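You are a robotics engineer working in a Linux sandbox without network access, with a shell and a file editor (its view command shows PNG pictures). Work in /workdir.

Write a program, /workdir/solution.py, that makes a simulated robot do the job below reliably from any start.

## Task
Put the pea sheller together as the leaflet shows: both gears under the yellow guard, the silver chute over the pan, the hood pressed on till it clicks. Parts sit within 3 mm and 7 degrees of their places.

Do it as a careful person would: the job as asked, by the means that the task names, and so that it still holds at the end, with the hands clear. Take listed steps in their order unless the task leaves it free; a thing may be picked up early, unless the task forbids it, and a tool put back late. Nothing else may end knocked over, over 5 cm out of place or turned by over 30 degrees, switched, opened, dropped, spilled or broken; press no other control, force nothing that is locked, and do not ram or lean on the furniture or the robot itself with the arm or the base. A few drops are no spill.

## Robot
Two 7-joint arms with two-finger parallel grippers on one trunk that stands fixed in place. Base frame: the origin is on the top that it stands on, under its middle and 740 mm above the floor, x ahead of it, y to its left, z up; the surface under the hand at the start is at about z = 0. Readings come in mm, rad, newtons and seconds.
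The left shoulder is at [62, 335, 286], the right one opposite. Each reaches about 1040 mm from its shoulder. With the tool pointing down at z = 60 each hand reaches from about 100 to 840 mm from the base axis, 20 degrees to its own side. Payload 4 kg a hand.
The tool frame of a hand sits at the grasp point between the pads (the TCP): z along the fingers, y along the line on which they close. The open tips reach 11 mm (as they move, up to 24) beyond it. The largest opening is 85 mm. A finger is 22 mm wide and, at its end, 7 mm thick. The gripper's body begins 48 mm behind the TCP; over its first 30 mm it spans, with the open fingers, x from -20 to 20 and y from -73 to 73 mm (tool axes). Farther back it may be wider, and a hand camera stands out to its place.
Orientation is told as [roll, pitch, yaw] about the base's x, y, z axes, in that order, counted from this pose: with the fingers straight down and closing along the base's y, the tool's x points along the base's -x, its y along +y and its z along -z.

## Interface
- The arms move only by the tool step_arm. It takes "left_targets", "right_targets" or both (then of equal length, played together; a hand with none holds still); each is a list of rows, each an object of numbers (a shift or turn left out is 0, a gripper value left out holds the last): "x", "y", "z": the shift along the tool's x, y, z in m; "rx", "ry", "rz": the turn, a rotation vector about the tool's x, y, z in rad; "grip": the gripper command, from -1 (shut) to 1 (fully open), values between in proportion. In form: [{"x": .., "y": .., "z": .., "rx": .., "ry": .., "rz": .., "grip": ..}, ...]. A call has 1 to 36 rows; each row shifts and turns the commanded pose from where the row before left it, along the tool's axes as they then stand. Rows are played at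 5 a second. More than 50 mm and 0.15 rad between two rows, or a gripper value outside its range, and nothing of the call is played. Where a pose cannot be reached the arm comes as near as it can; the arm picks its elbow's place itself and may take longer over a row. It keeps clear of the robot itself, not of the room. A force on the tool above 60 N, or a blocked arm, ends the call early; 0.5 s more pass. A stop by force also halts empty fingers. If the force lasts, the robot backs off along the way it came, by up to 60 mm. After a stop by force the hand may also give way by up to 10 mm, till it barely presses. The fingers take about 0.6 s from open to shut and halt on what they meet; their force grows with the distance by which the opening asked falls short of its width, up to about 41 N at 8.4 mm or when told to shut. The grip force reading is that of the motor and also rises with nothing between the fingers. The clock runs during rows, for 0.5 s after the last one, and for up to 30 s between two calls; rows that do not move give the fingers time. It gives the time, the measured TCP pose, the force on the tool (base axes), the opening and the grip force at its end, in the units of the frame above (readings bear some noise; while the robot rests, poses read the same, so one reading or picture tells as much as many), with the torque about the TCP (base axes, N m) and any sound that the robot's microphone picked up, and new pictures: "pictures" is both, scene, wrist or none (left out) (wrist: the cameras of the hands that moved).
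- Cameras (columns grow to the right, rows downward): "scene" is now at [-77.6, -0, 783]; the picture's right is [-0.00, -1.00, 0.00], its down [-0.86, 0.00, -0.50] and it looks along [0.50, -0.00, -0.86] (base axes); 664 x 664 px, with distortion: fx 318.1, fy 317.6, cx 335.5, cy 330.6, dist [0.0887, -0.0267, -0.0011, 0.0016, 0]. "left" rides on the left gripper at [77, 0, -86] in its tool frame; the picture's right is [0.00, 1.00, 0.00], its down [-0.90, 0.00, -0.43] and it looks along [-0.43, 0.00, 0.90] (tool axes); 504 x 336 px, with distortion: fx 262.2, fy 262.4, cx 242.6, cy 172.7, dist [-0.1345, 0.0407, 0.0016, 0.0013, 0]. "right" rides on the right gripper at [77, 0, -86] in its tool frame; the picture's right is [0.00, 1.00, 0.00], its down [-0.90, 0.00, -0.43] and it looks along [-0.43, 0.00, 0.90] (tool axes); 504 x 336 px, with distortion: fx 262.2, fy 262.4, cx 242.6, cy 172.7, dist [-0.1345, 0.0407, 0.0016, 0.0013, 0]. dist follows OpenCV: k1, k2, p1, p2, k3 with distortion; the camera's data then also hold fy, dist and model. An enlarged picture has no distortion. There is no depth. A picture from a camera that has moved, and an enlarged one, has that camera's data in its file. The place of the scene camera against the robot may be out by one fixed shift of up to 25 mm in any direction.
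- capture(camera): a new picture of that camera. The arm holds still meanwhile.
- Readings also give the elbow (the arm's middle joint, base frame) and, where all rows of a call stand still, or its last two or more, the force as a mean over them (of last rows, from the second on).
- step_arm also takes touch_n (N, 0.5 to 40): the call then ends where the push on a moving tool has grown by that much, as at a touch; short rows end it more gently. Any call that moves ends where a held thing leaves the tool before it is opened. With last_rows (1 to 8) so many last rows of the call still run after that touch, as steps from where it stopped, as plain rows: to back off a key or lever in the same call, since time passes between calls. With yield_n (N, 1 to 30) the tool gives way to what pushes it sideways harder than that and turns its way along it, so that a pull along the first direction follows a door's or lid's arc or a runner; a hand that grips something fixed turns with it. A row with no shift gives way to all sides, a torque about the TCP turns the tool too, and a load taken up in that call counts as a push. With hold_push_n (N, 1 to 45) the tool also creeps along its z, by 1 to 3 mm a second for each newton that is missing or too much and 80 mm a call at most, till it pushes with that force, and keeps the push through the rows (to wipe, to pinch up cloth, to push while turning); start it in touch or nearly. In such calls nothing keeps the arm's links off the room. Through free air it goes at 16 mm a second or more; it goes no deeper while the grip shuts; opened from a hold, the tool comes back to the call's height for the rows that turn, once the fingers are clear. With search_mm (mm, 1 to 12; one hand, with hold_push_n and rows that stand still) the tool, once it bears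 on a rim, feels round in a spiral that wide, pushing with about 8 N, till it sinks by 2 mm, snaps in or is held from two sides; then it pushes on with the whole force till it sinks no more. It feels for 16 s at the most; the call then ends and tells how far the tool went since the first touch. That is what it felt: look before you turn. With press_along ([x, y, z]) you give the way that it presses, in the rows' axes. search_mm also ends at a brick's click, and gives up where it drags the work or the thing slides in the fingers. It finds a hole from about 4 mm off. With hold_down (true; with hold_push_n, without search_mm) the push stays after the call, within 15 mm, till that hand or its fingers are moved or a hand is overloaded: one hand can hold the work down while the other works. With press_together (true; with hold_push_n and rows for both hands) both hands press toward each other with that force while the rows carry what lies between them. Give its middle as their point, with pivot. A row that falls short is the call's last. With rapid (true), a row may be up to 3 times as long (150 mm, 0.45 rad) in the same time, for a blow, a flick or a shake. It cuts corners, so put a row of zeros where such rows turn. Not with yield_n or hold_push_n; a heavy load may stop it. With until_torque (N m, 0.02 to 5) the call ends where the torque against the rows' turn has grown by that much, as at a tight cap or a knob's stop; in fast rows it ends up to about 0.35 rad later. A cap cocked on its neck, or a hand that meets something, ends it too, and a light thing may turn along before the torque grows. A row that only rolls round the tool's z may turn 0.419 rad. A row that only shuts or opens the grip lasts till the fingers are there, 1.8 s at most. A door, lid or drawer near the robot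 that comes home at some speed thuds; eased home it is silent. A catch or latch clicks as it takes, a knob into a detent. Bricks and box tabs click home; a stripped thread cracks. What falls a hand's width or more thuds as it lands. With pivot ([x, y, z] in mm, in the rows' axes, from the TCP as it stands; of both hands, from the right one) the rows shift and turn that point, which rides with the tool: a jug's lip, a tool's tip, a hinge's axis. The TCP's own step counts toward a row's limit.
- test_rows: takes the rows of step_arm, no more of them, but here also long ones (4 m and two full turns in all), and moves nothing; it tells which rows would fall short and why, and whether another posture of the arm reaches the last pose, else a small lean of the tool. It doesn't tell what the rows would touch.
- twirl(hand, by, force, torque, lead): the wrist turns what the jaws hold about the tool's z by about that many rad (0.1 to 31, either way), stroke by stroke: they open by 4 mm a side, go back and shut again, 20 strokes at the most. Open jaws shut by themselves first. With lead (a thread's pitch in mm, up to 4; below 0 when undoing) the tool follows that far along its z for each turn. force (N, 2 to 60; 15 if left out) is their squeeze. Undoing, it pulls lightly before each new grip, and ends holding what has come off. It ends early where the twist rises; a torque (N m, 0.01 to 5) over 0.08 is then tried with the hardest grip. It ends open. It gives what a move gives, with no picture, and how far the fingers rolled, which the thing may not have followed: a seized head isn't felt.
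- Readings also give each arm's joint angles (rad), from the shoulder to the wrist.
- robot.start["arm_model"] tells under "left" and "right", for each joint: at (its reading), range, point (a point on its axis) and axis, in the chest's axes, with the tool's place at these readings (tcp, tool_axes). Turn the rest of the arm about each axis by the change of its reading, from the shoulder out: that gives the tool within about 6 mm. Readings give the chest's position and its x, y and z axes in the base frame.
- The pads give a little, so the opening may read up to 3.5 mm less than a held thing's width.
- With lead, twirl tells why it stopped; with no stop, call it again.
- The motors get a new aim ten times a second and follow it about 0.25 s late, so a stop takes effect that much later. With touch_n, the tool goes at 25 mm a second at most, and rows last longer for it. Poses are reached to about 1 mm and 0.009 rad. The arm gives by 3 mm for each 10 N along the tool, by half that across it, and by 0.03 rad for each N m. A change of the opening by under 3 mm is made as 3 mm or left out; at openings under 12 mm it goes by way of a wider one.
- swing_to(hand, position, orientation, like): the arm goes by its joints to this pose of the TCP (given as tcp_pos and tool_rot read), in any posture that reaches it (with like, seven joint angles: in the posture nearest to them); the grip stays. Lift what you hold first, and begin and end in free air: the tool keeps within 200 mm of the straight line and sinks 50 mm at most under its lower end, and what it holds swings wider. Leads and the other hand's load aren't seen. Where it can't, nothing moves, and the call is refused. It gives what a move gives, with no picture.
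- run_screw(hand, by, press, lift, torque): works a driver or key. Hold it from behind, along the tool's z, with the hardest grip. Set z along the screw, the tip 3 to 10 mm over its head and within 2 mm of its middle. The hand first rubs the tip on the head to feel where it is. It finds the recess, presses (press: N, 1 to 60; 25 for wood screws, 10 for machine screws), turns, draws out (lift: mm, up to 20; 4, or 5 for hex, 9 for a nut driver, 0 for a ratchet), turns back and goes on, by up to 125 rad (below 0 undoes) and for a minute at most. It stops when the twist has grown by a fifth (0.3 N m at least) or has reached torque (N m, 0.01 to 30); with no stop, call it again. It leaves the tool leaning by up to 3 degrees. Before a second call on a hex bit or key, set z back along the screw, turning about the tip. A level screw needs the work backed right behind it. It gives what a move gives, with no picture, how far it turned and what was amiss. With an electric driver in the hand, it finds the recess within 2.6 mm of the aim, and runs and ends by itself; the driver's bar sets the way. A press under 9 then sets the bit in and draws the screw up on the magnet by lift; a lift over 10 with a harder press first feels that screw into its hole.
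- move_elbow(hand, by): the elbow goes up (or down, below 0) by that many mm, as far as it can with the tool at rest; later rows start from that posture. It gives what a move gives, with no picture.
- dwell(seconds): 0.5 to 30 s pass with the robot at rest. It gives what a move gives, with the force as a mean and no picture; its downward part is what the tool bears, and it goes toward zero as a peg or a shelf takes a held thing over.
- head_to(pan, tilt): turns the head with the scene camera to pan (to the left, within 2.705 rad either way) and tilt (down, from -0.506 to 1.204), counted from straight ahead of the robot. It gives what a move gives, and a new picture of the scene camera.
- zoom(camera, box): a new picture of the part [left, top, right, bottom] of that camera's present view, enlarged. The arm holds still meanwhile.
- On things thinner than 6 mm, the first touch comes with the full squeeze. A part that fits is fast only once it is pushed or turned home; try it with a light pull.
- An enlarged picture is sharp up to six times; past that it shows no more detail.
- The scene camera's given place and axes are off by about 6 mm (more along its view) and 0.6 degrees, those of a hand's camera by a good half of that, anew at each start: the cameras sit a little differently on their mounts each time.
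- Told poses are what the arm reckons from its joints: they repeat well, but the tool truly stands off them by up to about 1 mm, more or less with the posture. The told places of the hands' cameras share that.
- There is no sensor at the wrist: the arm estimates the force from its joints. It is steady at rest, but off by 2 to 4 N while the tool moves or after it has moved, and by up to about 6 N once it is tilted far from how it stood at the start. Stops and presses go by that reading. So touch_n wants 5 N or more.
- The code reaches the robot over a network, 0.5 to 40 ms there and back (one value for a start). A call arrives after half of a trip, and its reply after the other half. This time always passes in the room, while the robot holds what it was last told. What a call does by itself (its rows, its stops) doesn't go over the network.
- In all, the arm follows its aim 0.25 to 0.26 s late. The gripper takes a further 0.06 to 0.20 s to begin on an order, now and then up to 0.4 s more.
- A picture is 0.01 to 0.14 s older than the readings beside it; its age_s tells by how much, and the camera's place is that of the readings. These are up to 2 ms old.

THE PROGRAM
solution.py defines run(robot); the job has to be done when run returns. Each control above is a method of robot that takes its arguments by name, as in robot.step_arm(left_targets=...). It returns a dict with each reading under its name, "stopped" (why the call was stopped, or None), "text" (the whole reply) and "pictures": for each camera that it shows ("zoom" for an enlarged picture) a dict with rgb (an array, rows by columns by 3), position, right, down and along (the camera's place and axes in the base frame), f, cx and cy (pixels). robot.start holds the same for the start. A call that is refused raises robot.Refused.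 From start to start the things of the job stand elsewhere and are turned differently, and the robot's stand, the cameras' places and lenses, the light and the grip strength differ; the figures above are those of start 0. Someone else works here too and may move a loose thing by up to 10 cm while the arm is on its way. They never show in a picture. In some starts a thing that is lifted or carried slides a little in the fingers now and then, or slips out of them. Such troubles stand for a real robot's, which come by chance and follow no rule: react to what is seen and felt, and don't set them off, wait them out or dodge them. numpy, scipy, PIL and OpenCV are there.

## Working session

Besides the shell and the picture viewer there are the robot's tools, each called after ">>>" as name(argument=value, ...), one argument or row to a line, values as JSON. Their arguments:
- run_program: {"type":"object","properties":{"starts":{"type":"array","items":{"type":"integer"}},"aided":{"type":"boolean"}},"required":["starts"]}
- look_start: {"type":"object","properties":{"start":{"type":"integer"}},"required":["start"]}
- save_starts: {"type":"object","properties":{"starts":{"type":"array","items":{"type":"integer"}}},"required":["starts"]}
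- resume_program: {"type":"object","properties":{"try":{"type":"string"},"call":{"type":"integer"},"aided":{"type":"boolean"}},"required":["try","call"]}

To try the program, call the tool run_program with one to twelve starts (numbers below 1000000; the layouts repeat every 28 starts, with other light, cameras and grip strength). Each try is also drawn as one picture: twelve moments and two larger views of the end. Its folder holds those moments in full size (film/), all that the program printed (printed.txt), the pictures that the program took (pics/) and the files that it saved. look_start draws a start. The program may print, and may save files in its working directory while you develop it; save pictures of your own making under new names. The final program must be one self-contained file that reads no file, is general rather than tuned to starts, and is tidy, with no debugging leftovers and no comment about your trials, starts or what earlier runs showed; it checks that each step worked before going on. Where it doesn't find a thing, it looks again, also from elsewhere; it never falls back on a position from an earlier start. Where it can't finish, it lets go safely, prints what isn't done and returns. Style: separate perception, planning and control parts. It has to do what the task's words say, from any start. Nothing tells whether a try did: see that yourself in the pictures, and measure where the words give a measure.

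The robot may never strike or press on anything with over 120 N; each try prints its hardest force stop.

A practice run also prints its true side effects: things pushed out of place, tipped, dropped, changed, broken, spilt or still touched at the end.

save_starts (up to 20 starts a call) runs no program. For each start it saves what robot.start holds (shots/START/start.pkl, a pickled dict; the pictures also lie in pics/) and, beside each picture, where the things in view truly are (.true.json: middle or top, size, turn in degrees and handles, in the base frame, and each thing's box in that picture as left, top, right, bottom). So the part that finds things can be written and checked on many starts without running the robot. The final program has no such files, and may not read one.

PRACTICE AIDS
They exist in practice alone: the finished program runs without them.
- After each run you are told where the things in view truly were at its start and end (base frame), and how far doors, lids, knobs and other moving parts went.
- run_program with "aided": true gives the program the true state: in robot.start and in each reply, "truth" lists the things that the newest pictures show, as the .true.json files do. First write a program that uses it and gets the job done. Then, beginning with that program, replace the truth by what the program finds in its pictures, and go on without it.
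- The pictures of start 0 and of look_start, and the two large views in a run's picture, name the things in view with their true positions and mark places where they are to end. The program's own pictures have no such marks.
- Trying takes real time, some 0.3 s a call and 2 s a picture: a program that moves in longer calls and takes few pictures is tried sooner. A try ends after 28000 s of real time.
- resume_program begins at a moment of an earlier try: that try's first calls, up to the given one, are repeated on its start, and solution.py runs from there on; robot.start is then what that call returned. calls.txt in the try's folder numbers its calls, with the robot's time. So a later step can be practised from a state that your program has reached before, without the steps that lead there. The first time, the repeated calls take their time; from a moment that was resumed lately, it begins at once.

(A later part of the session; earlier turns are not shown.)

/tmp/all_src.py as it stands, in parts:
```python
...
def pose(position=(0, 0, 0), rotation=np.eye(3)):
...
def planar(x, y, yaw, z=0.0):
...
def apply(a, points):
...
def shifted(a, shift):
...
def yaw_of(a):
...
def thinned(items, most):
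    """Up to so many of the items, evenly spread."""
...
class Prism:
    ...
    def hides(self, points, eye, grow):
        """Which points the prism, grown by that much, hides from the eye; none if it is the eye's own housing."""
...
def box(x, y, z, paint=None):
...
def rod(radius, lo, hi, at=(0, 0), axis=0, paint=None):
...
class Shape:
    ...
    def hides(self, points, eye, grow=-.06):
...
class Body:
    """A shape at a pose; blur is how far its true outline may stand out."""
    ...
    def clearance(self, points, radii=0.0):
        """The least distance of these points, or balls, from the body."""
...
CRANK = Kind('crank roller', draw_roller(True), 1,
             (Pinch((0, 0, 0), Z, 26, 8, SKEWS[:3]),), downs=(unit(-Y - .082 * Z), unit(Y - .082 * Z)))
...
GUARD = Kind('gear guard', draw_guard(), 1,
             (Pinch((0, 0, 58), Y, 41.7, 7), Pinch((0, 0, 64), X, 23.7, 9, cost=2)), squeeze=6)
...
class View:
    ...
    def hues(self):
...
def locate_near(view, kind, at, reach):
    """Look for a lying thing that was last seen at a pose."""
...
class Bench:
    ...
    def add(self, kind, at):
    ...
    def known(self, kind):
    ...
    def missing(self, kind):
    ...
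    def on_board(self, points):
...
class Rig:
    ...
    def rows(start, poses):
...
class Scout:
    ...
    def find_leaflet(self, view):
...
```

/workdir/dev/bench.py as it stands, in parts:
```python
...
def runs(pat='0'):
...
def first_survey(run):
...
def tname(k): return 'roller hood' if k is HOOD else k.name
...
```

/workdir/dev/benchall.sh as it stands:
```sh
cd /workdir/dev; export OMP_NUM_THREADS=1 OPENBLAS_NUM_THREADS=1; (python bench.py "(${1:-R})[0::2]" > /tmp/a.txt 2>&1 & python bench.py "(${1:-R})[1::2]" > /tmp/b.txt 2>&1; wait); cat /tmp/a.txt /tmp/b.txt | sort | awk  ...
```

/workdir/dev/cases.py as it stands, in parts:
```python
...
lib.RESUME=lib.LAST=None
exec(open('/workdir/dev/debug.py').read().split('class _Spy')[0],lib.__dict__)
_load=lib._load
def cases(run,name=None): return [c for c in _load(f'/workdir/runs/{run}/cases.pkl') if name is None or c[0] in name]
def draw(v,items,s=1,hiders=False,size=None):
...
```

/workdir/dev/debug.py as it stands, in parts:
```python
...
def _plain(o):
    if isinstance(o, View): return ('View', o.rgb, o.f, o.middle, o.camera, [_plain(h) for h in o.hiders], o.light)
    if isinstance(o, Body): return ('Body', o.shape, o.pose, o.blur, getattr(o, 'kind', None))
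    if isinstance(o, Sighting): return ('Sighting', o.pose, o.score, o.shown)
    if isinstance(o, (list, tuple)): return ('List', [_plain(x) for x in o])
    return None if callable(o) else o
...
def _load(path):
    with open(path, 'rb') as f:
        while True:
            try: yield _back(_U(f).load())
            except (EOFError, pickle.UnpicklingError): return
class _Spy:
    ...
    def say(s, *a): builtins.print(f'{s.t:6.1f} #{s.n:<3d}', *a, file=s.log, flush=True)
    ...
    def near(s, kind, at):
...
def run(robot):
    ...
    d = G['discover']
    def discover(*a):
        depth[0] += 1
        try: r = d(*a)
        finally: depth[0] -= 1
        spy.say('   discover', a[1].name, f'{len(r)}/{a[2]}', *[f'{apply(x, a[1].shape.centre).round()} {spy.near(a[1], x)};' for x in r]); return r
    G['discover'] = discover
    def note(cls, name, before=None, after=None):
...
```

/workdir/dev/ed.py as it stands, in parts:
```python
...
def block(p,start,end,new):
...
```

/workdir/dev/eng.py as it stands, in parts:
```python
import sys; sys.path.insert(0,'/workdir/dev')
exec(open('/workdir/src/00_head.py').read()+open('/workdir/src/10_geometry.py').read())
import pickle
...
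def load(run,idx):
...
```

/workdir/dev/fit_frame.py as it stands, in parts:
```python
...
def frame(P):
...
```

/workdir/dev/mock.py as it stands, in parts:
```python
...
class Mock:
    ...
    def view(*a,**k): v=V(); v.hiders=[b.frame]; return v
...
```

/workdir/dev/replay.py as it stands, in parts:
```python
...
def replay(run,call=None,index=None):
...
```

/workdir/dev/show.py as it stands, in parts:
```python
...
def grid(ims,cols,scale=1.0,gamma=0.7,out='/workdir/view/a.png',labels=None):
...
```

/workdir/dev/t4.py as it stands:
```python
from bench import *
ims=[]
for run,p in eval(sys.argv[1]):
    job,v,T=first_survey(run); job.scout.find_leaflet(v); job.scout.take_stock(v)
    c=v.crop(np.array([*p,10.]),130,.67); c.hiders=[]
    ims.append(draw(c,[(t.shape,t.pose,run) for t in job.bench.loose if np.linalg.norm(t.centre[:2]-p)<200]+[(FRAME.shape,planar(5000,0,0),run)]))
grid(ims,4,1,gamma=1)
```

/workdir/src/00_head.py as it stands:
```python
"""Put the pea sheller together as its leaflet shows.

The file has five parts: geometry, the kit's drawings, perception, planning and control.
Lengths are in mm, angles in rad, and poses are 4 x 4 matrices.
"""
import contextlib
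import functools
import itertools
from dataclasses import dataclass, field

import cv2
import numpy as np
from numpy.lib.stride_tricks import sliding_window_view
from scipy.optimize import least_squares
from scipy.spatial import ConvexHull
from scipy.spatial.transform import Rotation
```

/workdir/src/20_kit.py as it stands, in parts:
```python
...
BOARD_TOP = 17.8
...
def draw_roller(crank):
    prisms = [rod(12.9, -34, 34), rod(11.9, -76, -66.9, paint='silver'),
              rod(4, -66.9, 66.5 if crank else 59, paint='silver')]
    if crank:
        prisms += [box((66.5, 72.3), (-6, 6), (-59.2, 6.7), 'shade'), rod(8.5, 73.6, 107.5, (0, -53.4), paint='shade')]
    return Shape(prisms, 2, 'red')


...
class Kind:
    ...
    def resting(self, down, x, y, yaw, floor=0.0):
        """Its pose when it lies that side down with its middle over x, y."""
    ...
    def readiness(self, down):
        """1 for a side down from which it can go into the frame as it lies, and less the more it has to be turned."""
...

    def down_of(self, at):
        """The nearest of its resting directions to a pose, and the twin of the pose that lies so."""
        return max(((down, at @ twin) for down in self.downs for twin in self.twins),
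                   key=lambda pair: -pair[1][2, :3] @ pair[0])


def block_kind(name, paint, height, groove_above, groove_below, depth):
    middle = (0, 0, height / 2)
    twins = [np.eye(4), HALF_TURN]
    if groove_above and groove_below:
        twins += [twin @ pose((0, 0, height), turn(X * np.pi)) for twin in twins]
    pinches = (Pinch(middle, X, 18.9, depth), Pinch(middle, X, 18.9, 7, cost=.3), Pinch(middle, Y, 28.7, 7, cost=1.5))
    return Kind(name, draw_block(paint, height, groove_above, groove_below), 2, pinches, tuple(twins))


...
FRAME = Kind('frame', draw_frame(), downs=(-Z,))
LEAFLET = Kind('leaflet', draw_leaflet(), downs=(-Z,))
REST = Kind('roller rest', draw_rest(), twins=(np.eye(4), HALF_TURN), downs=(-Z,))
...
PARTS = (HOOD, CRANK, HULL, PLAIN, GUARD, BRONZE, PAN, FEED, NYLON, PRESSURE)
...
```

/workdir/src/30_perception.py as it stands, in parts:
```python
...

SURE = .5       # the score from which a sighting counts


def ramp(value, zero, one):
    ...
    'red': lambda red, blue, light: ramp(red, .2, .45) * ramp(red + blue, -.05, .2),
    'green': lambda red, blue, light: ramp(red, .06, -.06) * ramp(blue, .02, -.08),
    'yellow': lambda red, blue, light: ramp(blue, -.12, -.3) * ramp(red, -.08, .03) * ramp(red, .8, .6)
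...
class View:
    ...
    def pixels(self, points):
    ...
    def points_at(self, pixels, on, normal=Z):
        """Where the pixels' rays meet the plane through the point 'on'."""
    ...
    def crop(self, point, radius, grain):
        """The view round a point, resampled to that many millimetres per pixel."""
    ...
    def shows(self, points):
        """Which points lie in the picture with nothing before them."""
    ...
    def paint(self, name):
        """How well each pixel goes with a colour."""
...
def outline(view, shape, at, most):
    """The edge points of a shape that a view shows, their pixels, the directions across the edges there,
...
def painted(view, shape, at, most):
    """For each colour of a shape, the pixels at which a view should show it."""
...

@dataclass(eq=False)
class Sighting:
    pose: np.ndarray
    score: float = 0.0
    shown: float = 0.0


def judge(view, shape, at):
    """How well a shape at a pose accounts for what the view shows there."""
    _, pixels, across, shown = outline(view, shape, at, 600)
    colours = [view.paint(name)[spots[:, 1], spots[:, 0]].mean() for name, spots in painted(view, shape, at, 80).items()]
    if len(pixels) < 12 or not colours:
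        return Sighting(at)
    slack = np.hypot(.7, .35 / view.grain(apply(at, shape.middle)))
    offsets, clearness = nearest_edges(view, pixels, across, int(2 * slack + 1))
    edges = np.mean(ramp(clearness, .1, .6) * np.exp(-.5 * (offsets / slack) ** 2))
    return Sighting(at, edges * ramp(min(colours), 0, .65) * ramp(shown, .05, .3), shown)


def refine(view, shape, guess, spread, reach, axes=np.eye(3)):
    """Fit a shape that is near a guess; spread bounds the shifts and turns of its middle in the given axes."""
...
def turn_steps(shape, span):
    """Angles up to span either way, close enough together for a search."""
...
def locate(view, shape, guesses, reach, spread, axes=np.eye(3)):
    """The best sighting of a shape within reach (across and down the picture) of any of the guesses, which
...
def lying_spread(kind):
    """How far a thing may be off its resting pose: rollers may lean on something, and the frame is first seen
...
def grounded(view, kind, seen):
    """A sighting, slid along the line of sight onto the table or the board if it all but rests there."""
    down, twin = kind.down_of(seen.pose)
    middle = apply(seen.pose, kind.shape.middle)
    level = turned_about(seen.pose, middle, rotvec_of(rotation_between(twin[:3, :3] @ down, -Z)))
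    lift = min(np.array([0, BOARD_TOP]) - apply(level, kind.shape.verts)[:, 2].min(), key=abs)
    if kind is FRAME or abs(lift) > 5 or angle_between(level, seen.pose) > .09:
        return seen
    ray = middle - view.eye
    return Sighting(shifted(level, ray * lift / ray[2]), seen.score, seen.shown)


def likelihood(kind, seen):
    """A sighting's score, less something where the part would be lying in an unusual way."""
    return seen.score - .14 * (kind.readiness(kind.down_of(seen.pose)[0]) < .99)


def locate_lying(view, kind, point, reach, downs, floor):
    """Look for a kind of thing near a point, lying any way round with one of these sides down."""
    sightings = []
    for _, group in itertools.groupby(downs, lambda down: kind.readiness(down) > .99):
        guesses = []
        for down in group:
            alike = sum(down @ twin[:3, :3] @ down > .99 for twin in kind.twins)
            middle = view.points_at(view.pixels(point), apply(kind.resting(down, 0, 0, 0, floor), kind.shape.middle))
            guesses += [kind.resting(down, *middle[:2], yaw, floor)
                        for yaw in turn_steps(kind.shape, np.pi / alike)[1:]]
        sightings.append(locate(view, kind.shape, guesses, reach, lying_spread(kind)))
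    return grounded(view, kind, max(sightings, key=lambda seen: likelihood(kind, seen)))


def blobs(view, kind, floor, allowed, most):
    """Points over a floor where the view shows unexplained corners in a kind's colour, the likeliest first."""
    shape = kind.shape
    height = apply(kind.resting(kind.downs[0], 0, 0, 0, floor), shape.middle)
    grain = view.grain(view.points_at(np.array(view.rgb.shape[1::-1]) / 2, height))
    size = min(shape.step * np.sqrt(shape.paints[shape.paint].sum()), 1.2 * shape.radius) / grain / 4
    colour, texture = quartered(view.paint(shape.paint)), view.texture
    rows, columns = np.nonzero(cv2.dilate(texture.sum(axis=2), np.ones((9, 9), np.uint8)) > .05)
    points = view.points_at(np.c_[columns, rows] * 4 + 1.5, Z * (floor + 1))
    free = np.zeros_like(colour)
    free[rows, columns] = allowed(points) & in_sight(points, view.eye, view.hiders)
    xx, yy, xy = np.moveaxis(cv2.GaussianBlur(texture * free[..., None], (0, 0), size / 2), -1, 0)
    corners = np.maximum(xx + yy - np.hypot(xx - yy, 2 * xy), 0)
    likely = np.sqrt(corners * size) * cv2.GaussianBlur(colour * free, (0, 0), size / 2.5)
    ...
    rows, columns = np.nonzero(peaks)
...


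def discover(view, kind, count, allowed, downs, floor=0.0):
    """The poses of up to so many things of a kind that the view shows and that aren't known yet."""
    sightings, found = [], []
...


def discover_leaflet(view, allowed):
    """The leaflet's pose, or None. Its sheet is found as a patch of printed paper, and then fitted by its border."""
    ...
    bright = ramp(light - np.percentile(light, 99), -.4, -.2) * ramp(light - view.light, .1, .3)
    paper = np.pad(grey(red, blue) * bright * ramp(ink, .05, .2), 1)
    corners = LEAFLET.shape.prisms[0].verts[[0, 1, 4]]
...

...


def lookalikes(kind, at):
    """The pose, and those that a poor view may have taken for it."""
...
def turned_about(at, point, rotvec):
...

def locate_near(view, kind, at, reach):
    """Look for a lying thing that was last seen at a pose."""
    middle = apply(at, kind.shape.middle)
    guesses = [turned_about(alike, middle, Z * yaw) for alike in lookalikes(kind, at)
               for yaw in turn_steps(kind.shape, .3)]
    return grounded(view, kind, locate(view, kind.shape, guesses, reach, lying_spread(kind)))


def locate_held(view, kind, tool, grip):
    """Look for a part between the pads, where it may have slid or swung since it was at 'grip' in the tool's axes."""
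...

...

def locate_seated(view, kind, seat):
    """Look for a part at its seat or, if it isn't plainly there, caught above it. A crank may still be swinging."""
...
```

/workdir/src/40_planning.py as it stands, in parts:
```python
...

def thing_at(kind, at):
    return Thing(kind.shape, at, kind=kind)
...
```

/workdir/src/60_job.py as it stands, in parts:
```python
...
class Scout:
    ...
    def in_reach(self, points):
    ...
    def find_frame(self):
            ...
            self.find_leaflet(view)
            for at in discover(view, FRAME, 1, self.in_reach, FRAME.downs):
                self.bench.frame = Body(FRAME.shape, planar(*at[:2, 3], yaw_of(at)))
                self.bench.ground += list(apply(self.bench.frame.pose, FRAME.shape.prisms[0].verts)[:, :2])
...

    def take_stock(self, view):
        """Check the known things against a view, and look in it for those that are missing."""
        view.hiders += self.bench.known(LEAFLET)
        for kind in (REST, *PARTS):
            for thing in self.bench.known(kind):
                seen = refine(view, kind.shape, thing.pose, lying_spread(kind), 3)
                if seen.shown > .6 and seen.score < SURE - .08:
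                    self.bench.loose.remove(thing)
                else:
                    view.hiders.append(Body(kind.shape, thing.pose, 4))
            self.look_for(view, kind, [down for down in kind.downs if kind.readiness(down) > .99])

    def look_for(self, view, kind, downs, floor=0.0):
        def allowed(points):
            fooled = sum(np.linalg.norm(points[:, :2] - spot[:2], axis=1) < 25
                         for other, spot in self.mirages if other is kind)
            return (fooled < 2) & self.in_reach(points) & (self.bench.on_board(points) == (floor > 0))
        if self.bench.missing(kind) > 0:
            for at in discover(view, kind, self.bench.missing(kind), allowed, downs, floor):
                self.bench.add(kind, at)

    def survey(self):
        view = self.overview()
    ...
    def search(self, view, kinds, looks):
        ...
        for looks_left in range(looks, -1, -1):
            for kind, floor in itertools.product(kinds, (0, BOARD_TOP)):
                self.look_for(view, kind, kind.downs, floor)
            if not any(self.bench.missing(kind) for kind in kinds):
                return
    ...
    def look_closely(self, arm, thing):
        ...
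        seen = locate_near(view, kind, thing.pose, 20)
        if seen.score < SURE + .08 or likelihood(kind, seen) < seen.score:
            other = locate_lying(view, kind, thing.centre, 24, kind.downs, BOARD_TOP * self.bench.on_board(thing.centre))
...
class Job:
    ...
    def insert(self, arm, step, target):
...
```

```bash
cd /workdir; python - <<'E'
import sys; sys.path.insert(0,'dev'); from ed import *
sub('20_kit.py',"""        prisms += [box((66.5, 72.3), (-6, 6), (-59.2, 6.7), 'shade'), rod(8.5, 73.6, 107.5, (0, -53.4), paint='shade')]""",
"""        prisms += [box((66.5, 72.3), (-6, 6), (-59.2, 6.7), 'green'), rod(8.5, 73.6, 107.5, (0, -53.4), paint='wood')]""")
sub('30_perception.py','''    score: float = 0.0
    shown: float = 0.0
''','''    score: float = 0.0
    shown: float = 0.0      # the share of its outline that nothing hides
    colours: int = 0        # how many of its colours could be checked
''','''ramp(shown, .05, .3), shown)''','''ramp(shown, .05, .3), shown, len(colours))''',
'''    ray = middle - view.eye
    return Sighting(shifted(level, ray * lift / ray[2]), seen.score, seen.shown)
''','''    ray = middle - view.eye
    level = shifted(level, ray * lift / ray[2])
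    return replace(seen, pose=level) if judge(view, kind.shape, level).score > seen.score - .2 else seen
''','ramp(ink, .05, .2), 1)','ramp(ink, .03, .15), 1)')
sub('00_head.py','import dataclass, field','import dataclass, replace')
block('30_perception.py','def discover(view','def discover_leaflet','''def discover(view, wanted, allowed, floor=0.0, anyhow=False, claims=()):
    """The kinds and poses of the wanted things, so many of each kind, lying as they usually do or 'anyhow'.
    Where several kinds fit one thing the best fit has it; 'claims' are earlier sightings that compete for it."""
    wanted, claims, tried, found = dict(wanted), list(claims), [], []

    def free(kind, seen):
        shown = outline(view, kind.shape, seen.pose, 300)[3]
        return seen.score > SURE and shown > .55 * seen.shown

    def scan(kind):
        downs = [down for down in kind.downs if anyhow or kind.readiness(down) > .99]
        for point in blobs(view, kind, floor, functools.partial(allowed, kind), wanted[kind] + 5):
            if sum(other is kind and seen.score > SURE + .15 and seen.shown > .75 for other, seen in claims) >= wanted[kind]:
                return
            if all(other is not kind or np.linalg.norm(point - spot) > 8 for other, spot in tried):
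                tried.append((kind, point))
                claims.append((kind, locate_lying(view, kind, point, 7 + .45 * kind.shape.radius, downs, floor)))
    for scanning in itertools.chain([not claims], itertools.repeat(True)):
        before = len(found)
        for kind in wanted:
            if wanted[kind] > sum(other is kind for other, _ in claims):
                scan(kind)
        claims.sort(key=lambda claim: likelihood(*claim) + .1 * claim[1].colours + .2 * claim[1].shown)
        while claims:
            kind, seen = claims.pop()
            if wanted[kind] > 0 and free(kind, seen):
                wanted[kind] -= 1
                found.append((kind, seen.pose))
                view.hiders.append(Body(kind.shape, seen.pose, 3))
        if len(found) == before:
            return found


''')
sub('30_perception.py','''    for scanning in itertools.chain([not claims], itertools.repeat(True)):
''','''    while True:
''')
sub('60_job.py','''            for at in discover(view, FRAME, 1, self.in_reach, FRAME.downs):
''','''            for _, at in discover(view, {FRAME: 1}, lambda kind, points: self.in_reach(points)):
''')
block('60_job.py','    def take_stock','    def survey','''    def take_stock(self, view):
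        """Check the known things against a view, and look in it for those that are missing."""
        fixed, things, claims = view.hiders, list(self.bench.loose), []
        for thing in things:
            view.hiders = fixed + [other for other in things if other is not thing]
            seen = thing.kind is not LEAFLET and refine(view, thing.shape, thing.pose, lying_spread(thing.kind), 3)
            if seen and seen.shown > .6:
                self.bench.loose.remove(thing)
                if seen.score > SURE - .08:
                    claims.append((thing.kind, replace(seen, pose=thing.pose, score=seen.score + .08)))
        view.hiders = fixed + [Body(thing.shape, thing.pose, max(4, thing.blur)) for thing in self.bench.loose]
        self.look_for(view, (REST, *PARTS), claims=claims)

    def look_for(self, view, kinds, floor=0.0, **options):
        def allowed(kind, points):
            fooled = sum(np.linalg.norm(points[:, :2] - spot[:2], axis=1) < 25
                         for other, spot in self.mirages if other is kind)
            return (fooled < 2) & self.in_reach(points) & (self.bench.on_board(points) == (floor > 0))
        for kind, at in discover(view, {kind: self.bench.missing(kind) for kind in kinds}, allowed, floor, **options):
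            self.bench.add(kind, at)

''')
sub('60_job.py','''            for kind, floor in itertools.product(kinds, (0, BOARD_TOP)):
                self.look_for(view, kind, kind.downs, floor)
''','''            for floor in (0, BOARD_TOP):
                self.look_for(view, kinds, floor, anyhow=True)
''')
sub('/workdir/dev/debug.py','''    def discover(*a):
        depth[0] += 1
        try: r = d(*a)
        finally: depth[0] -= 1
        spy.say('   discover', a[1].name, f'{len(r)}/{a[2]}', *[f'{apply(x, a[1].shape.centre).round()} {spy.near(a[1], x)};' for x in r]); return r
''','''    def discover(*a, **k):
        depth[0] += 1
        try: r = d(*a, **k)
        finally: depth[0] -= 1
        old = [c[1].pose for c in k.get('claims', ())]
        if any(a[1].values()): spy.say('   discover', 'missing', {q.name: n - sum(f is q for f, _ in r) for q, n in a[1].items() if n > sum(f is q for f, _ in r)}, *[f'{q.name} {apply(x, q.shape.centre).round()} {spy.near(q, x)};' for q, x in r if not any(x is o for o in old)])
        return r
''',"return ('Sighting', o.pose, o.score, o.shown)","return ('Sighting', o.pose, o.score, o.shown, o.colours)")
E
grep -n "field(" src/*.py; sh dev/benchall.sh
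```

```text
010_start1 18s OFF gear guard 396 at [591.   2.]
010_start2 12s OFF gear guard 636 at [652.   3.]
011_start1 21s OFF gear guard 396 at [591.   1.]
011_start13 16s OFF gear guard 375 at [670. -12.]
011_start16 16s OFF gear guard 454 at [709.  -1.]
011_start18 17s OFF gear guard 492 at [705.  -8.]
011_start2 12s OFF gear guard 636 at [652.   2.]
011_start21 14s OFF gear guard 411 at [702.   2.]
011_start3 15s OFF gear guard 597 at [731.   6.]
011_start5 11s OFF gear guard 309 at [699.  -1.]
011_start8 13s OFF gear guard 279 at [705. -11.]
014_start10 11s OFF gear guard 254 at [703. -10.]
014_start11 17s OFF pea pan 434 at [264. -24.]; MISS feed chute[[257, -23]]
014_start15 15s OFF gear guard 396 at [701.  -1.]
014_start22 12s OFF gear guard 622 at [712.  -8.]
014_start23 11s OFF gear guard 626 at [708. -10.]
014_start4 13s OFF gear guard 149 at [705.   1.]
014_start6 11s OFF gear guard 520 at [709. -10.]
014_start7 11s OFF crank roller 50 at [ 167. -412.]
014_start9 19s OFF gear guard 368 at [703.  -3.]
26 14.0769
```

```bash
cd /workdir/dev; cat > t6.py <<'E'
from bench import *
o=lib.locate_lying; rows=collections.defaultdict(list)
def spy(v,k,*a):
    r=o(v,k,*a); c=apply(r.pose,k.shape.centre); t=min(T,key=lambda t:np.linalg.norm(t['centre'][:2]-c[:2])); d=np.linalg.norm(t['centre'][:2]-c[:2])
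    true=t['name']==tname(k) and d<14
    if k is REST: true=np.hypot(*(job.bench.frame.pose[:2,3]-c[:2]))<260 and r.score>.5; t={'name':'?'}
    if r.score>.45 or true: rows[k.name,'TRUE' if true else (t['name'][:6] if d<45 else 'other')].append(round(r.score*100))
    return r
lib.locate_lying=spy
R=runs()
for run in eval(sys.argv[1]):
    job,v,T=first_survey(run); job.scout.find_leaflet(v); job.scout.take_stock(v)
pickle.dump(dict(rows),open(sys.argv[2],'wb'))
E
cat > t6.sh <<'E'
export OMP_NUM_THREADS=1 OPENBLAS_NUM_THREADS=1; cd /workdir/dev; (python t6.py 'R[3::2]' /tmp/r1.pkl & python t6.py 'R[4::2]' /tmp/r2.pkl; wait); python -c "
import pickle
a,b=[pickle.load(open(f'/tmp/r{i}.pkl','rb')) for i in (1,2)]
for k in sorted({*a,*b}): print(k,*sorted(a.get(k,[])+b.get(k,[])))"
E
sh t6.sh
```

```text
('bronze bearing', 'TRUE') 52 63 63 68 68 70 70 70 71 71 71 71 71 72 72 72 73 73 73 73 73 74 74 75 75 75 75 75 76 76 76 76 76 76 76 78 79 79 79 79 80 80 82 83 85 87 89
('bronze bearing', 'other') 45 45 46 46 46 47 47 47 48 48 49 50 50 50 50 51 51 52 52 52 52 52 52 52 52 53 53 53 53 54 54 54 54 54 55 55 56
('bronze bearing', 'plain ') 47
('crank roller', 'TRUE') 53 54 61 61 62 63 64 65 65 65 66 66 67 67 70 70 71 71 72 72 73 79
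('crank roller', 'other') 80
('crank roller', 'plain ') 49
('feed chute', 'TRUE') 66 67 68 69 69 69 70 72 72 73 73 73 74 76 76 77 77 78 79 79 80 82
('feed chute', 'pea pa') 46 48 48 50 50 54
('gear guard', 'TRUE') 78 84 85 88 95 96 99
('gear guard', 'other') 66 66 66 67 68 68 69 70 71 72 72 72 75 75 82 85
('hood', 'TRUE') 57 57 60 61 62 62 65 65 65 66 66 67 67 68 68 69 70 70 71 72 73 73 73
('hull chute', 'TRUE') 64 71 72 75 76 76 76 77 78 78 80 80 80 80 81 81 82 83 84 85 86 86 86
('nylon bearing', 'TRUE') 59 63 63 63 63 65 65 66 66 66 66 66 67 67 67 68 68 68 69 69 69 70 70 70 70 71 72 72 72 72 73 73 73 73 74 75 75 76 76 76 77 77 78 79 80 80
('nylon bearing', 'other') 46 47 48 48
('nylon bearing', 'pea pa') 45 45 46 52 53
('nylon bearing', 'pressu') 55
('pea pan', 'TRUE') 48 51 53 54 55 55 57 58 59 60 61 62 62 63 64 64 65 66 68 69 69 69 71 74
('pea pan', 'feed c') 47 48 49 56 59
('pea pan', 'other') 47
('plain roller', 'TRUE') 58 65 65 65 66 66 67 68 69 69 70 70 70 71 73 74 75 76 76 78 81 81 86
('plain roller', 'crank ') 55 57 58 59 63 65 66 67 70 71 72 72 72 72 72 73 73 75 76
('pressure block', 'TRUE') 52 60 65 67 67 67 68 68 68 68 69 69 71 71 71 71 72 72 72 72 72 72 72 72 73 73 73 74 74 75 75 75 75 76 76 76 76 77 77 78 78 78 80 81 82 83
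('pressure block', 'gear g') 45 45 47 53
('pressure block', 'other') 47 48 49 50
('roller rest', 'TRUE') 70 70 73 74 75 75 76 76 76 76 77 78 79 79 80 80 80 80 80 80 85 85 86
('roller rest', 'other') 76 78
```

```bash
cd /workdir; python - <<'E'
import sys; sys.path.insert(0,'dev'); from ed import *
block('30_perception.py','def discover(view','def discover_leaflet','''def discover(view, wanted, allowed, floor=0.0, anyhow=False, claims=()):
    """The kinds and poses of the wanted things, so many of each kind, lying as they usually do or 'anyhow'.
    Where several kinds fit one thing the fullest fit has it; 'claims' are earlier sightings that compete for it."""
    wanted, claims, tried, found = dict(wanted), list(claims), [], []

    def fullness(claim):
        kind, seen = claim
        return likelihood(kind, seen) + .1 * seen.colours + .2 * seen.shown + .15 * np.log(kind.shape.radius)

    def scan(kind):
        downs = [down for down in kind.downs if anyhow or kind.readiness(down) > .99]
        for point in blobs(view, kind, floor, functools.partial(allowed, kind), wanted[kind] + 5):
            if sum(other is kind and seen.score > CLEAR and seen.shown > .75 for other, seen in claims) >= wanted[kind]:
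                return
            if all(other is not kind or np.linalg.norm(point - spot) > 6 for other, spot in tried):
                tried.append((kind, point))
                claims.append((kind, locate_lying(view, kind, point, 7 + .45 * kind.shape.radius, downs, floor)))

    def rival(claim, body):
        kind, seen = claim
        points = apply(seen.pose, thinned(kind.shape.points, 150))
        return body.clearance(points) < -3 or body.hides(points, view.eye, 3).mean() > .5
    for least in (CLEAR, CLEAR, SURE, SURE):
        for kind in wanted:
            if wanted[kind] > sum(other is kind and seen.score > least for other, seen in claims):
                scan(kind)
        for claim in sorted(claims, key=fullness, reverse=True):
            kind, seen = claim
            if claim in claims and wanted[kind] > 0 and seen.score + .05 * seen.colours > least + .05:
                wanted[kind] -= 1
                found.append((kind, seen.pose))
                view.hiders.append(Body(kind.shape, seen.pose, 3))
                claims = [other for other in claims if not rival(other, view.hiders[-1])]
    return found


''')
sub('30_perception.py','''SURE = .5       # the score from which a sighting counts
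''','''SURE = .5       # the score from which a sighting counts
CLEAR = .63     # and from which there is no need to look for a better one
''','''    _, pixels, across, shown = outline(view, shape, at, 600)
    colours = [view.paint(name)[spots[:, 1], spots[:, 0]].mean() for name, spots in painted(view, shape, at, 80).items()]
''','''    _, pixels, across, shown = outline(view, shape, at, 600)
    spots = painted(view, shape, at, 80)
    colours = [view.paint(name)[spots[name][:, 1], spots[name][:, 0]].mean() for name in spots]
''','shown, len(colours))',"shown, len(set(spots) - {'shade'}))")
E
sh dev/benchall.sh
```

```text
010_start1 16s OFF gear guard 396 at [591.   2.]
010_start2 14s OFF gear guard 636 at [652.   3.]
011_start1 14s OFF gear guard 396 at [591.   1.]
011_start13 16s OFF gear guard 375 at [670. -12.]
011_start16 12s OFF gear guard 454 at [709.  -1.]
011_start18 14s OFF gear guard 492 at [705.  -8.]
011_start2 14s OFF gear guard 636 at [652.   2.]
011_start21 15s OFF gear guard 411 at [702.   2.]
011_start3 15s OFF gear guard 597 at [731.   6.]
011_start5 11s OFF gear guard 309 at [699.  -1.]
011_start8 14s OFF gear guard 279 at [705. -11.]
014_start10 15s OFF gear guard 254 at [703. -10.]
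014_start15 19s OFF gear guard 396 at [701.  -1.]
014_start22 11s OFF gear guard 622 at [712.  -8.]
014_start23 11s OFF gear guard 626 at [708. -10.]
014_start4 15s OFF gear guard 149 at [705.   1.]
014_start6 13s OFF gear guard 520 at [709. -10.]
014_start7 12s OFF crank roller 50 at [ 167. -412.]
014_start9 15s OFF gear guard 368 at [703.  -3.]
26 13.9231
```

```bash
cd /workdir; python - <<'E'
import sys; sys.path.insert(0,'dev'); from ed import *
sub('30_perception.py','''        points = apply(seen.pose, thinned(kind.shape.points, 150))
        return body.clearance(points) < -3 or body.hides(points, view.eye, 3).mean() > .5
''','''        behind = 2 * apply(seen.pose, thinned(kind.shape.skin, 150)) - view.eye
        return body.hides(behind, view.eye, 2).mean() > .55
''')
E
sh dev/benchall.sh
```

```text
010_start1 15s OFF gear guard 396 at [591.   2.]
010_start2 14s OFF gear guard 636 at [652.   3.]; OFF pea pan 530 at [147. -24.]
011_start1 14s OFF gear guard 396 at [591.   1.]
011_start2 12s OFF gear guard 636 at [652.   2.]
014_start7 13s OFF crank roller 50 at [ 167. -412.]
26 14.6154
```

```bash
cd /workdir; python - <<'E'
import sys; sys.path.insert(0,'dev'); from ed import *
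block('30_perception.py','    def rival(claim, body)','    for least in','')
sub('30_perception.py','''                view.hiders.append(Body(kind.shape, seen.pose, 3))
                claims = [other for other in claims if not rival(other, view.hiders[-1])]
''','''                body = Body(kind.shape, seen.pose, 3)
                claims = [other for other in claims if not overlap(view, body, Body(other[0].shape, other[1].pose))]
                view.hiders.append(body)
''','''def discover(view,''','''def overlap(view, *pair):
    """Whether two bodies would take up much the same place in a view."""
    for one, other in (pair, pair[::-1]):
        points = apply(one.pose, thinned(one.shape.skin, 150))
        points = points[view.shows(points)]
        if np.sum(other.hides(2 * points - view.eye, view.eye, 2)) >= .5 * len(points):
            return True
    return False


def discover(view,''')
E
sh dev/benchall.sh
```

```text
010_start1 17s OFF gear guard 396 at [591.   2.]
010_start2 15s OFF gear guard 636 at [652.   3.]
011_start1 20s OFF gear guard 396 at [591.   1.]
011_start2 14s OFF gear guard 636 at [652.   2.]
014_start7 13s OFF crank roller 50 at [ 167. -412.]
26 15.5385
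```

```bash
cd /workdir/dev; python t4.py "[('010_start1',(591,2)),('010_start2',(652,3)),('014_start7',(200,-400)),('014_start20',(156,-377))]"
```

```text
(no output)
```

View /workdir/view/a.png

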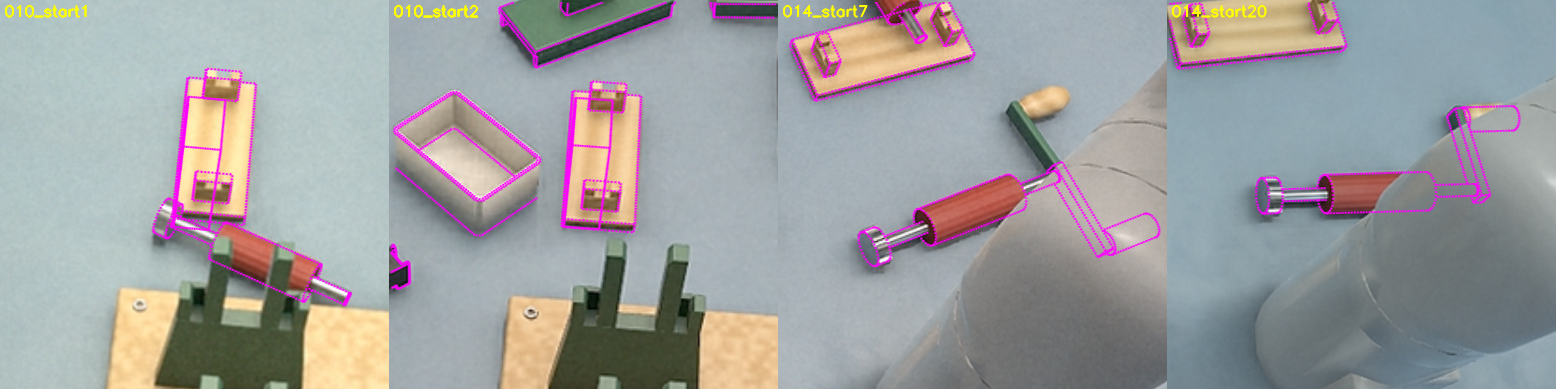

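```bash
cd /workdir; python - <<'E'
import sys; sys.path.insert(0,'dev'); from ed import *
block('30_perception.py','def likelihood(','def blobs','''def likelihood(kind, seen):
    """What speaks for a sighting against others: a good fit, of much of a big thing, that lies in a usual way."""
    fullness = .1 * seen.colours + .2 * seen.shown + .15 * np.log(kind.shape.radius)
    return seen.score * (1 + 1.4 * fullness / 2) - .14 * (not kind.lies_ready(seen.pose))


def likeliest(view, kind, sightings):
    return grounded(view, kind, max(sightings, key=functools.partial(likelihood, kind)))


def locate_lying(view, kind, point, reach, downs, floor):
    """Look for a kind of thing near a point, lying any way round with one of these sides down."""
    sightings = []
    for _, group in itertools.groupby(downs, lambda down: tuple(down) if kind.readiness(down) > .99 else None):
        guesses = []
        for down in group:
            alike = sum(down @ twin[:3, :3] @ down > .99 for twin in kind.twins)
            middle = view.points_at(view.pixels(point), apply(kind.resting(down, 0, 0, 0, floor), kind.shape.middle))
            guesses += [kind.resting(down, *middle[:2], yaw, floor)
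                        for yaw in turn_steps(kind.shape, np.pi / alike)[1:]]
        sightings.append(locate(view, kind.shape, guesses, reach, lying_spread(kind)))
    return likeliest(view, kind, sightings)


''')
sub('30_perception.py','''    fullness = .1 * seen.colours + .2 * seen.shown + .15 * np.log(kind.shape.radius)
    return seen.score * (1 + 1.4 * fullness / 2) - .14 * (not kind.lies_ready(seen.pose))
''','''    fullness = .15 * seen.colours + .3 * seen.shown + .2 * np.log(kind.shape.radius / 40)
    return seen.score * (.6 + fullness) - .14 * (not kind.lies_ready(seen.pose))
''')
block('30_perception.py','    def fullness(claim)','    def scan','')
block('30_perception.py','        for claim in sorted(claims, key=fullness','def discover_leaflet','''        for kind, seen in sorted(claims, key=lambda claim: -likelihood(*claim)):
            thing = Thing(kind.shape, seen.pose, 3, kind)
            if wanted[kind] > 0 and seen.score + .05 * seen.colours > least + .05:
                claims.remove((kind, seen))
                if not any(overlap(view, thing, other) for other in found):
                    wanted[kind] -= 1
                    found.append(thing)
        view.hiders = hiders + found
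    return found


''')
sub('30_perception.py','''    wanted, claims, tried, found = dict(wanted), list(claims), [], []
''','''    wanted, claims, hiders, tried, found = dict(wanted), list(claims), view.hiders, [], []
''','''    """The kinds and poses of the wanted things, so many of each kind, lying as they usually do or 'anyhow'.
''','''    """The wanted things that a view shows, up to so many of each kind, lying as they usually do or 'anyhow'.
''','''    for one, other in (pair, pair[::-1]):
        points = apply(one.pose, thinned(one.shape.skin, 150))
        points = points[view.shows(points)]
        if np.sum(other.hides(2 * points - view.eye, view.eye, 2)) >= .5 * len(points):
            return True
    return False
''','''    return any(other.hides(2 * apply(one.pose, thinned(one.shape.skin, 150)) - view.eye, view.eye, 2).mean() > .5
               for one, other in (pair, pair[::-1]))
''','''    guesses = [turned_about(alike, middle, Z * yaw) for alike in lookalikes(kind, at)
               for yaw in turn_steps(kind.shape, .3)]
    return grounded(view, kind, locate(view, kind.shape, guesses, reach, lying_spread(kind)))
''','''    guesses = [[turned_about(alike, middle, Z * yaw) for yaw in turn_steps(kind.shape, .3)]
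               for alike in lookalikes(kind, at)]
    return likeliest(view, kind, [locate(view, kind.shape, group, reach, lying_spread(kind)) for group in guesses])
''')
block('40_planning.py','@dataclass(eq=False)\nclass Thing','def thing_at','')
sub('20_kit.py','''def block_kind(''','''@dataclass(eq=False)
class Thing(Body):
    kind: Kind = None


def block_kind(''','''    def down_of(self, at):''','''    def lies_ready(self, at):
        return self.readiness(self.down_of(at)[0]) > .99

    def down_of(self, at):''')
sub('60_job.py','''            for _, at in discover(view, {FRAME: 1}, lambda kind, points: self.in_reach(points)):
                self.bench.frame = Body(FRAME.shape, planar(*at[:2, 3], yaw_of(at)))
''','''            for frame in discover(view, {FRAME: 1}, lambda kind, points: self.in_reach(points)):
                self.bench.frame = Body(FRAME.shape, planar(*frame.pose[:2, 3], yaw_of(frame.pose)))
''','''        for kind, at in discover(view, {kind: self.bench.missing(kind) for kind in kinds}, allowed, floor, **options):
            self.bench.add(kind, at)
''','''        for thing in discover(view, {kind: self.bench.missing(kind) for kind in kinds}, allowed, floor, **options):
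            self.bench.add(thing.kind, thing.pose)
''','likelihood(kind, seen) < seen.score:','not kind.lies_ready(seen.pose):')
sub('/workdir/dev/debug.py','''        old = [c[1].pose for c in k.get('claims', ())]
''','''        old = [c[1].pose for c in k.get('claims', ())]; R = r; r = [(t.kind, t.pose) for t in R]
''','''for o in old)])
        return r''','''for o in old)])
        return R''')
E
sh dev/benchall.sh
```

```text
010_start1 23s MISS roller rest[]; OFF gear guard 396 at [591.   2.]
010_start2 17s MISS roller rest[]; OFF gear guard 636 at [652.   3.]
011_start1 22s MISS roller rest[]; OFF gear guard 396 at [591.   1.]
011_start2 18s MISS roller rest[]; OFF gear guard 636 at [652.   2.]
26 16.2308
```

```bash
cd /workdir/dev; cat > t7.py <<'E'
from bench import *
o=lib.locate_lying
def spy(v,k,*a):
    r=o(v,k,*a)
    if k in (REST,GUARD):
        h=lambda s:np.median(v.hues[:,s[:,1],s[:,0]],1).round(2)
        print('  ',k.name,a[0][:2].round(),apply(r.pose,k.shape.centre)[:2].round(),'%.2f %.2f like %.2f'%(r.score,r.shown,likelihood(k,r)),[h(s) for n,s in painted(v,k.shape,r.pose,80).items() if n!='shade'])
    return r
lib.locate_lying=spy
for run in ('010_start1','010_start2','014_start9','014_start20'):
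    job,v,T=first_survey(run); job.scout.find_leaflet(v); print(run); job.scout.take_stock(v)
E
python t7.py
```

```text
010_start1
   roller rest [615.  -8.] [638. -10.] 0.68 1.00 like 0.78 [array([ 0.18, -0.41,  5.29], dtype=float32)]
   gear guard [581.  -8.] [591.   2.] 0.82 1.00 like 0.88 [array([ 0.17, -0.4 ,  5.29], dtype=float32)]
   roller rest [210.  28.] [227.  26.] 0.25 0.92 like 0.28 [array([-0.04, -0.06,  5.07], dtype=float32)]
   roller rest [647. -20.] [638.  -9.] 0.84 0.47 like 0.84 [array([ 0.17, -0.41,  5.29], dtype=float32)]
   roller rest [1019. -417.] [1019. -417.] 0.00 0.00 like 0.00 [array([ 0.04, -0.15,  4.73], dtype=float32)]
010_start2
   roller rest [679.   1.] [691.  -9.] 0.70 1.00 like 0.80 [array([ 0.23, -0.36,  5.16], dtype=float32)]
   gear guard [642.  -4.] [652.   3.] 0.85 1.00 like 0.91 [array([ 0.23, -0.36,  5.18], dtype=float32)]
   roller rest [ 29. 105.] [ 29. 105.] 0.00 0.00 like 0.00 [array([-0.03,  0.  ,  4.86], dtype=float32)]
   roller rest [687.  -9.] [691.  -8.] 0.87 0.44 like 0.86 [array([ 0.22, -0.35,  5.18], dtype=float32)]
   roller rest [685.  73.] [685.  73.] 0.00 0.00 like 0.00 [array([ 0.07, -0.12,  5.  ], dtype=float32)]
   roller rest [688. -19.] [691.  -8.] 0.87 0.44 like 0.86 [array([ 0.22, -0.35,  5.18], dtype=float32)]
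014_start9
   roller rest [729.  -7.] [742. -12.] 0.80 0.95 like 0.91 [array([ 0.09, -0.36,  5.36], dtype=float32)]
   gear guard [689. -10.] [703.  -3.] 0.69 0.95 like 0.73 [array([ 0.11, -0.38,  5.35], dtype=float32)]
   gear guard [ 379. -176.] [ 379. -176.] 0.85 0.93 like 0.90 [array([ 0.12, -0.73,  4.53], dtype=float32)]
014_start20
   roller rest [ 292. -312.] [ 291. -340.] 0.77 1.00 like 0.89 [array([ 0.14, -0.35,  4.98], dtype=float32)]
   gear guard [ 277. -289.] [ 283. -301.] 0.39 1.00 like 0.42 [array([ 0.14, -0.35,  4.97], dtype=float32)]
   gear guard [ 277. -360.] [ 267. -343.] 0.38 1.00 like 0.40 [array([ 0.13, -0.33,  5.01], dtype=float32)]
   gear guard [501. 198.] [491. 196.] 0.96 1.00 like 1.03 [array([ 0.1 , -0.72,  4.22], dtype=float32)]
```

```bash
cd /workdir/dev; cat > t7.py <<'E'
from bench import *
def stat(v,k,at):
    s=painted(v,k.shape,at,80).get(k.shape.paint)
    if s is None: return None
    h=v.hues[:,s[:,1],s[:,0]]; return '%d/%d'%(100*np.median(h[0]),-100*np.percentile(h[1],50))
for run in runs()[3:]:
    job,v,T=first_survey(run); out=[]
    for k in (REST,GUARD):
        out+=[stat(v,k,locate_near(v,k,t.pose,10).pose) for t in replay(run,index=0).bench.known(k)][:1]+['|']
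    out+=[stat(c[2][0],GUARD,c[3].pose) for c in cases(run,['locate_near','locate_held','locate_seated']) if c[2][1] is GUARD and c[3].score>.45]
    print(run[9:],*out,end=' ;; ')
E
python t7.py
```

```text
0 21/33 | 7/53 | 4/57 11/67 10/57 ;; 1 17/41 | 8/51 | 17/76 13/71 15/64 ;; 13 22/39 | 20/90 | 11/57 10/59 13/53 ;; 16 17/34 | 12/41 | ;; 18 18/33 | 13/63 | ;; 19 8/34 | 4/42 | ;; 2 22/37 | 25/68 | ;; 21 21/40 | 12/60 | 25/109 26/118 24/85 ;; 3 16/35 | 10/34 | ;; 5 23/41 | 25/76 | 31/88 18/69 20/66 ;; 8 23/45 | 23/75 | ;; 10 17/36 | 17/83 | 28/134 27/119 25/87 ;; 11 13/33 | 17/71 | 9/62 9/54 11/55 ;; 12 16/42 | 24/101 | ;; 15 21/34 | 17/47 | ;; 17 7/29 | 12/59 | ;; 20 13/34 | 9/71 | ;; 22 17/29 | 13/28 | 28/111 12/83 25/121 ;; 23 13/29 | 2/37 | 11/89 5/75 11/120 15/123 -2/46 -1/44 ;; 4 21/39 | 22/87 | ;; 6 20/34 | 7/40 | ;; 7 23/36 | 24/105 | ;; 9 8/35 | 12/72 | ;; 
```

```bash
cd /workdir; python - <<'E'
import sys; sys.path.insert(0,'dev'); from ed import *
sub('60_job.py','''        self.look_for(view, (REST, *PARTS), claims=claims)
''','''        for kinds in ((REST,), PARTS):
            self.look_for(view, kinds, claims=[claim for claim in claims if claim[0] in kinds])
''')
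E
sh dev/benchall.sh; cd dev; cat rerun.py; python rerun.py locate_near '01[1-4]*' | tail -25
```

```text
26 15.5769
import sys; sys.path.insert(0,'/workdir/dev')
from stats import *
name=sys.argv[1]; D=collections.defaultdict(list); t0=time.time()
for run,c in load_all(sys.argv[2],[name]):
    k=c[2][1]
    if k is FRAME: continue
    a=list(c[2])
    if name=='locate_seated' and k is HOOD: a[2]=shifted(a[2],3.5*Z)
    r=getattr(lib,name)(*a); t=truth_of(c,k,r.pose)
    if t is None: continue
    e=bcentre(k,r.pose)-t['centre']; tilt=np.degrees(np.arccos(np.clip(r.pose[2,2],-1,1))); dt=min(abs(tilt-t['tilt']),abs(180-tilt-t['tilt'])) if k not in(PLAIN,CRANK) else 0
    if name=='locate_seated': e=apply(r.pose,k.shape.middle)-apply(a[2],k.shape.middle)
    D[k.name].append((r.score,np.hypot(*e[:2]),e[2],dt))
    if np.hypot(*e[:2])>2.8 or abs(e[2])>2.5 or dt>3.5 or r.score<.55: print('  ',run[4:],c[1],k.name,'%.2f (was %.2f)'%(r.score,c[3].score),e,'tilt %.1f/%d'%(tilt,t['tilt']),'shown %.2f'%r.shown)
for k,v in D.items(): v=np.array(v); print(name,k,len(v),'score',np.percentile(v[:,0],[0,20,50]),'xy',np.nanpercentile(v[:,1],[50,90]),'z',np.nanpercentile(v[:,2],[10,50,90]),'tilt',np.nanpercentile(v[:,3],[50,90]))
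print(time.time()-t0)
   start1 142 nylon bearing 0.34 (was 0.34) [-87.9  -29.17   0.5 ] tilt 0.0/0 shown 1.00
   start1 340 hood 0.52 (was 0.46) [-0.82 -1.14 -0.5 ] tilt 0.0/0 shown 1.00
   start2 45 pea pan 0.30 (was 0.30) [-512.39 -106.31   -0.05] tilt 0.0/0 shown 0.94
   start21 307 hood 0.68 (was 0.62) [ 3.34  3.58 -0.5 ] tilt 0.0/0 shown 0.95
   start21 325 hood 0.75 (was 0.76) [4.84 0.55 1.  ] tilt 0.3/0 shown 1.00
   start21 331 hood 0.67 (was 0.66) [ 3.14  2.16 -0.5 ] tilt 0.0/0 shown 0.92
   start10 301 hood 0.69 (was 0.69) [ 3.43  1.09 -1.52] tilt 0.4/0 shown 1.00
   start17 121 pea pan 0.00 (was 0.00) [-395.91 -285.4    26.6 ] tilt 90.0/0 shown 0.00
   start17 142 pea pan 0.25 (was 0.25) [-369.17 -347.38   26.6 ] tilt 90.0/0 shown 0.89
   start17 163 pea pan 0.38 (was 0.38) [-419.26 -266.06   26.6 ] tilt 90.0/0 shown 0.74
   start17 192 pea pan 0.00 (was 0.00) [-668.23 -500.97   26.6 ] tilt 90.0/0 shown 0.00
   start20 107 crank roller 0.22 (was 0.67) [-72.75 281.49  -0.15] tilt 85.3/87 shown 0.74
   start23 100 crank roller 0.53 (was 0.66) [ 0.24 -1.36  1.3 ] tilt 86.7/87 shown 0.84
   start23 276 gear guard 0.52 (was 0.52) [ 0.68 -0.94 -0.65] tilt 0.0/0 shown 1.00
locate_near pea pan 33 score [0.   0.59 0.82] xy [  1.15 494.86] z [-0.05 -0.05 21.27] tilt [ 0. 72.]
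locate_near bronze bearing 43 score [0.88 0.92 0.94] xy [0.84 1.55] z [0. 0. 0.] tilt [0. 0.]
locate_near crank roller 26 score [0.22 0.66 0.73] xy [1.16 1.8 ] z [-0.15 -0.15 -0.15] tilt [0. 0.]
locate_near nylon bearing 27 score [0.34 0.87 0.88] xy [0.91 1.97] z [0.5 0.5 0.5] tilt [0. 0.]
locate_near plain roller 10 score [0.59 0.76 0.83] xy [0.81 1.3 ] z [-0.1  -0.1  -0.08] tilt [0. 0.]
locate_near pressure block 19 score [0.78 0.86 0.89] xy [0.66 1.21] z [-0.05 -0.05 -0.05] tilt [0. 0.]
locate_near hull chute 10 score [0.86 0.87 0.89] xy [0.81 1.26] z [-0.25 -0.25 -0.25] tilt [0. 0.]
locate_near feed chute 9 score [0.82 0.82 0.85] xy [0.78 1.3 ] z [-0.2 -0.2 -0.2] tilt [0. 0.]
locate_near gear guard 11 score [0.52 0.9  0.94] xy [0.85 1.5 ] z [-0.65 -0.65 -0.65] tilt [0. 0.]
locate_near hood 19 score [0.52 0.63 0.68] xy [1.61 4.03] z [-0.5 -0.5 -0.5] tilt [0.   0.06]
24.766652584075928
```

```bash
cd /workdir/dev; cat > t7.py <<'E'
from bench import *
for run in runs():
    for c in cases(run,['locate_near','locate_held']):
        if c[2][1] is CRANK and c[3].score>.45:
            v=c[2][0]; P=painted(v,CRANK.shape,c[3].pose,80); m={n:float(v.paint(n)[s[:,1],s[:,0]].mean()) for n,s in P.items()}
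            if min(m.values())<.65: print(run,c[1],c[0],{n:(round(m[n],2),len(P[n]),np.median(v.hues[:2,P[n][:,1],P[n][:,0]],1).round(2).tolist()) for n in m if m[n]<.65})
E
python t7.py
```

```text
011_start16 106 locate_near {'wood': (0.59, 7, [0.10999999940395355, -0.25])}
014_start12 140 locate_near {'green': (0.49, 60, [-0.05000000074505806, -0.019999999552965164])}
014_start12 149 locate_near {'green': (0.53, 60, [-0.07999999821186066, -0.029999999329447746])}
014_start20 107 locate_near {'green': (0.2, 27, [-0.15000000596046448, 0.029999999329447746])}
014_start23 100 locate_near {'silver': (0.53, 69, [-0.2199999988079071, 0.12999999523162842]), 'green': (0.36, 49, [-0.5099999904632568, 0.0]), 'wood': (0.17, 7, [0.0, -0.1599999964237213])}
014_start23 116 locate_near {'green': (0.52, 42, [-0.5799999833106995, -0.03999999910593033])}
```

```bash
cd /workdir; python - <<'E'
import sys; sys.path.insert(0,'dev'); from ed import *
sub('20_kit.py',"(0, -53.4), paint='wood')","(0, -53.4), paint='shade')")
sub('30_perception.py',"ramp(blue, .02, -.08),","ramp(blue + .2 * red, .02, -.08),")
E
sh dev/benchall.sh; cd dev; python t7.py; cat > t8.py <<'E'
from bench import *
ims=[]
for run,idx,p in eval(sys.argv[1]):
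    job,v,T=first_survey(run); c=v.crop(np.array([*p,10.]),150,.77); ims.append(draw(c,[(FRAME.shape,planar(5000,0,0),run)]))
grid(ims,4,1,gamma=1)
E
python t8.py "[('014_start4',1,(501,62)),('014_start6',1,(453,61)),('014_start12',1,(900,14)),('014_start15',1,(777,30)),('014_start7',1,(300,-400)),('014_start20',1,(200,-380)),('014_start9',1,(700,50)),('014_start17',1,(800,100))]"
```

```text
26 14.0385
014_start12 140 locate_near {'green': (0.56, 60, [-0.05000000074505806, -0.019999999552965164])}
014_start12 149 locate_near {'green': (0.63, 60, [-0.07999999821186066, -0.029999999329447746])}
014_start20 107 locate_near {'green': (0.24, 27, [-0.15000000596046448, 0.029999999329447746])}
014_start23 100 locate_near {'silver': (0.53, 69, [-0.2199999988079071, 0.12999999523162842])}
```

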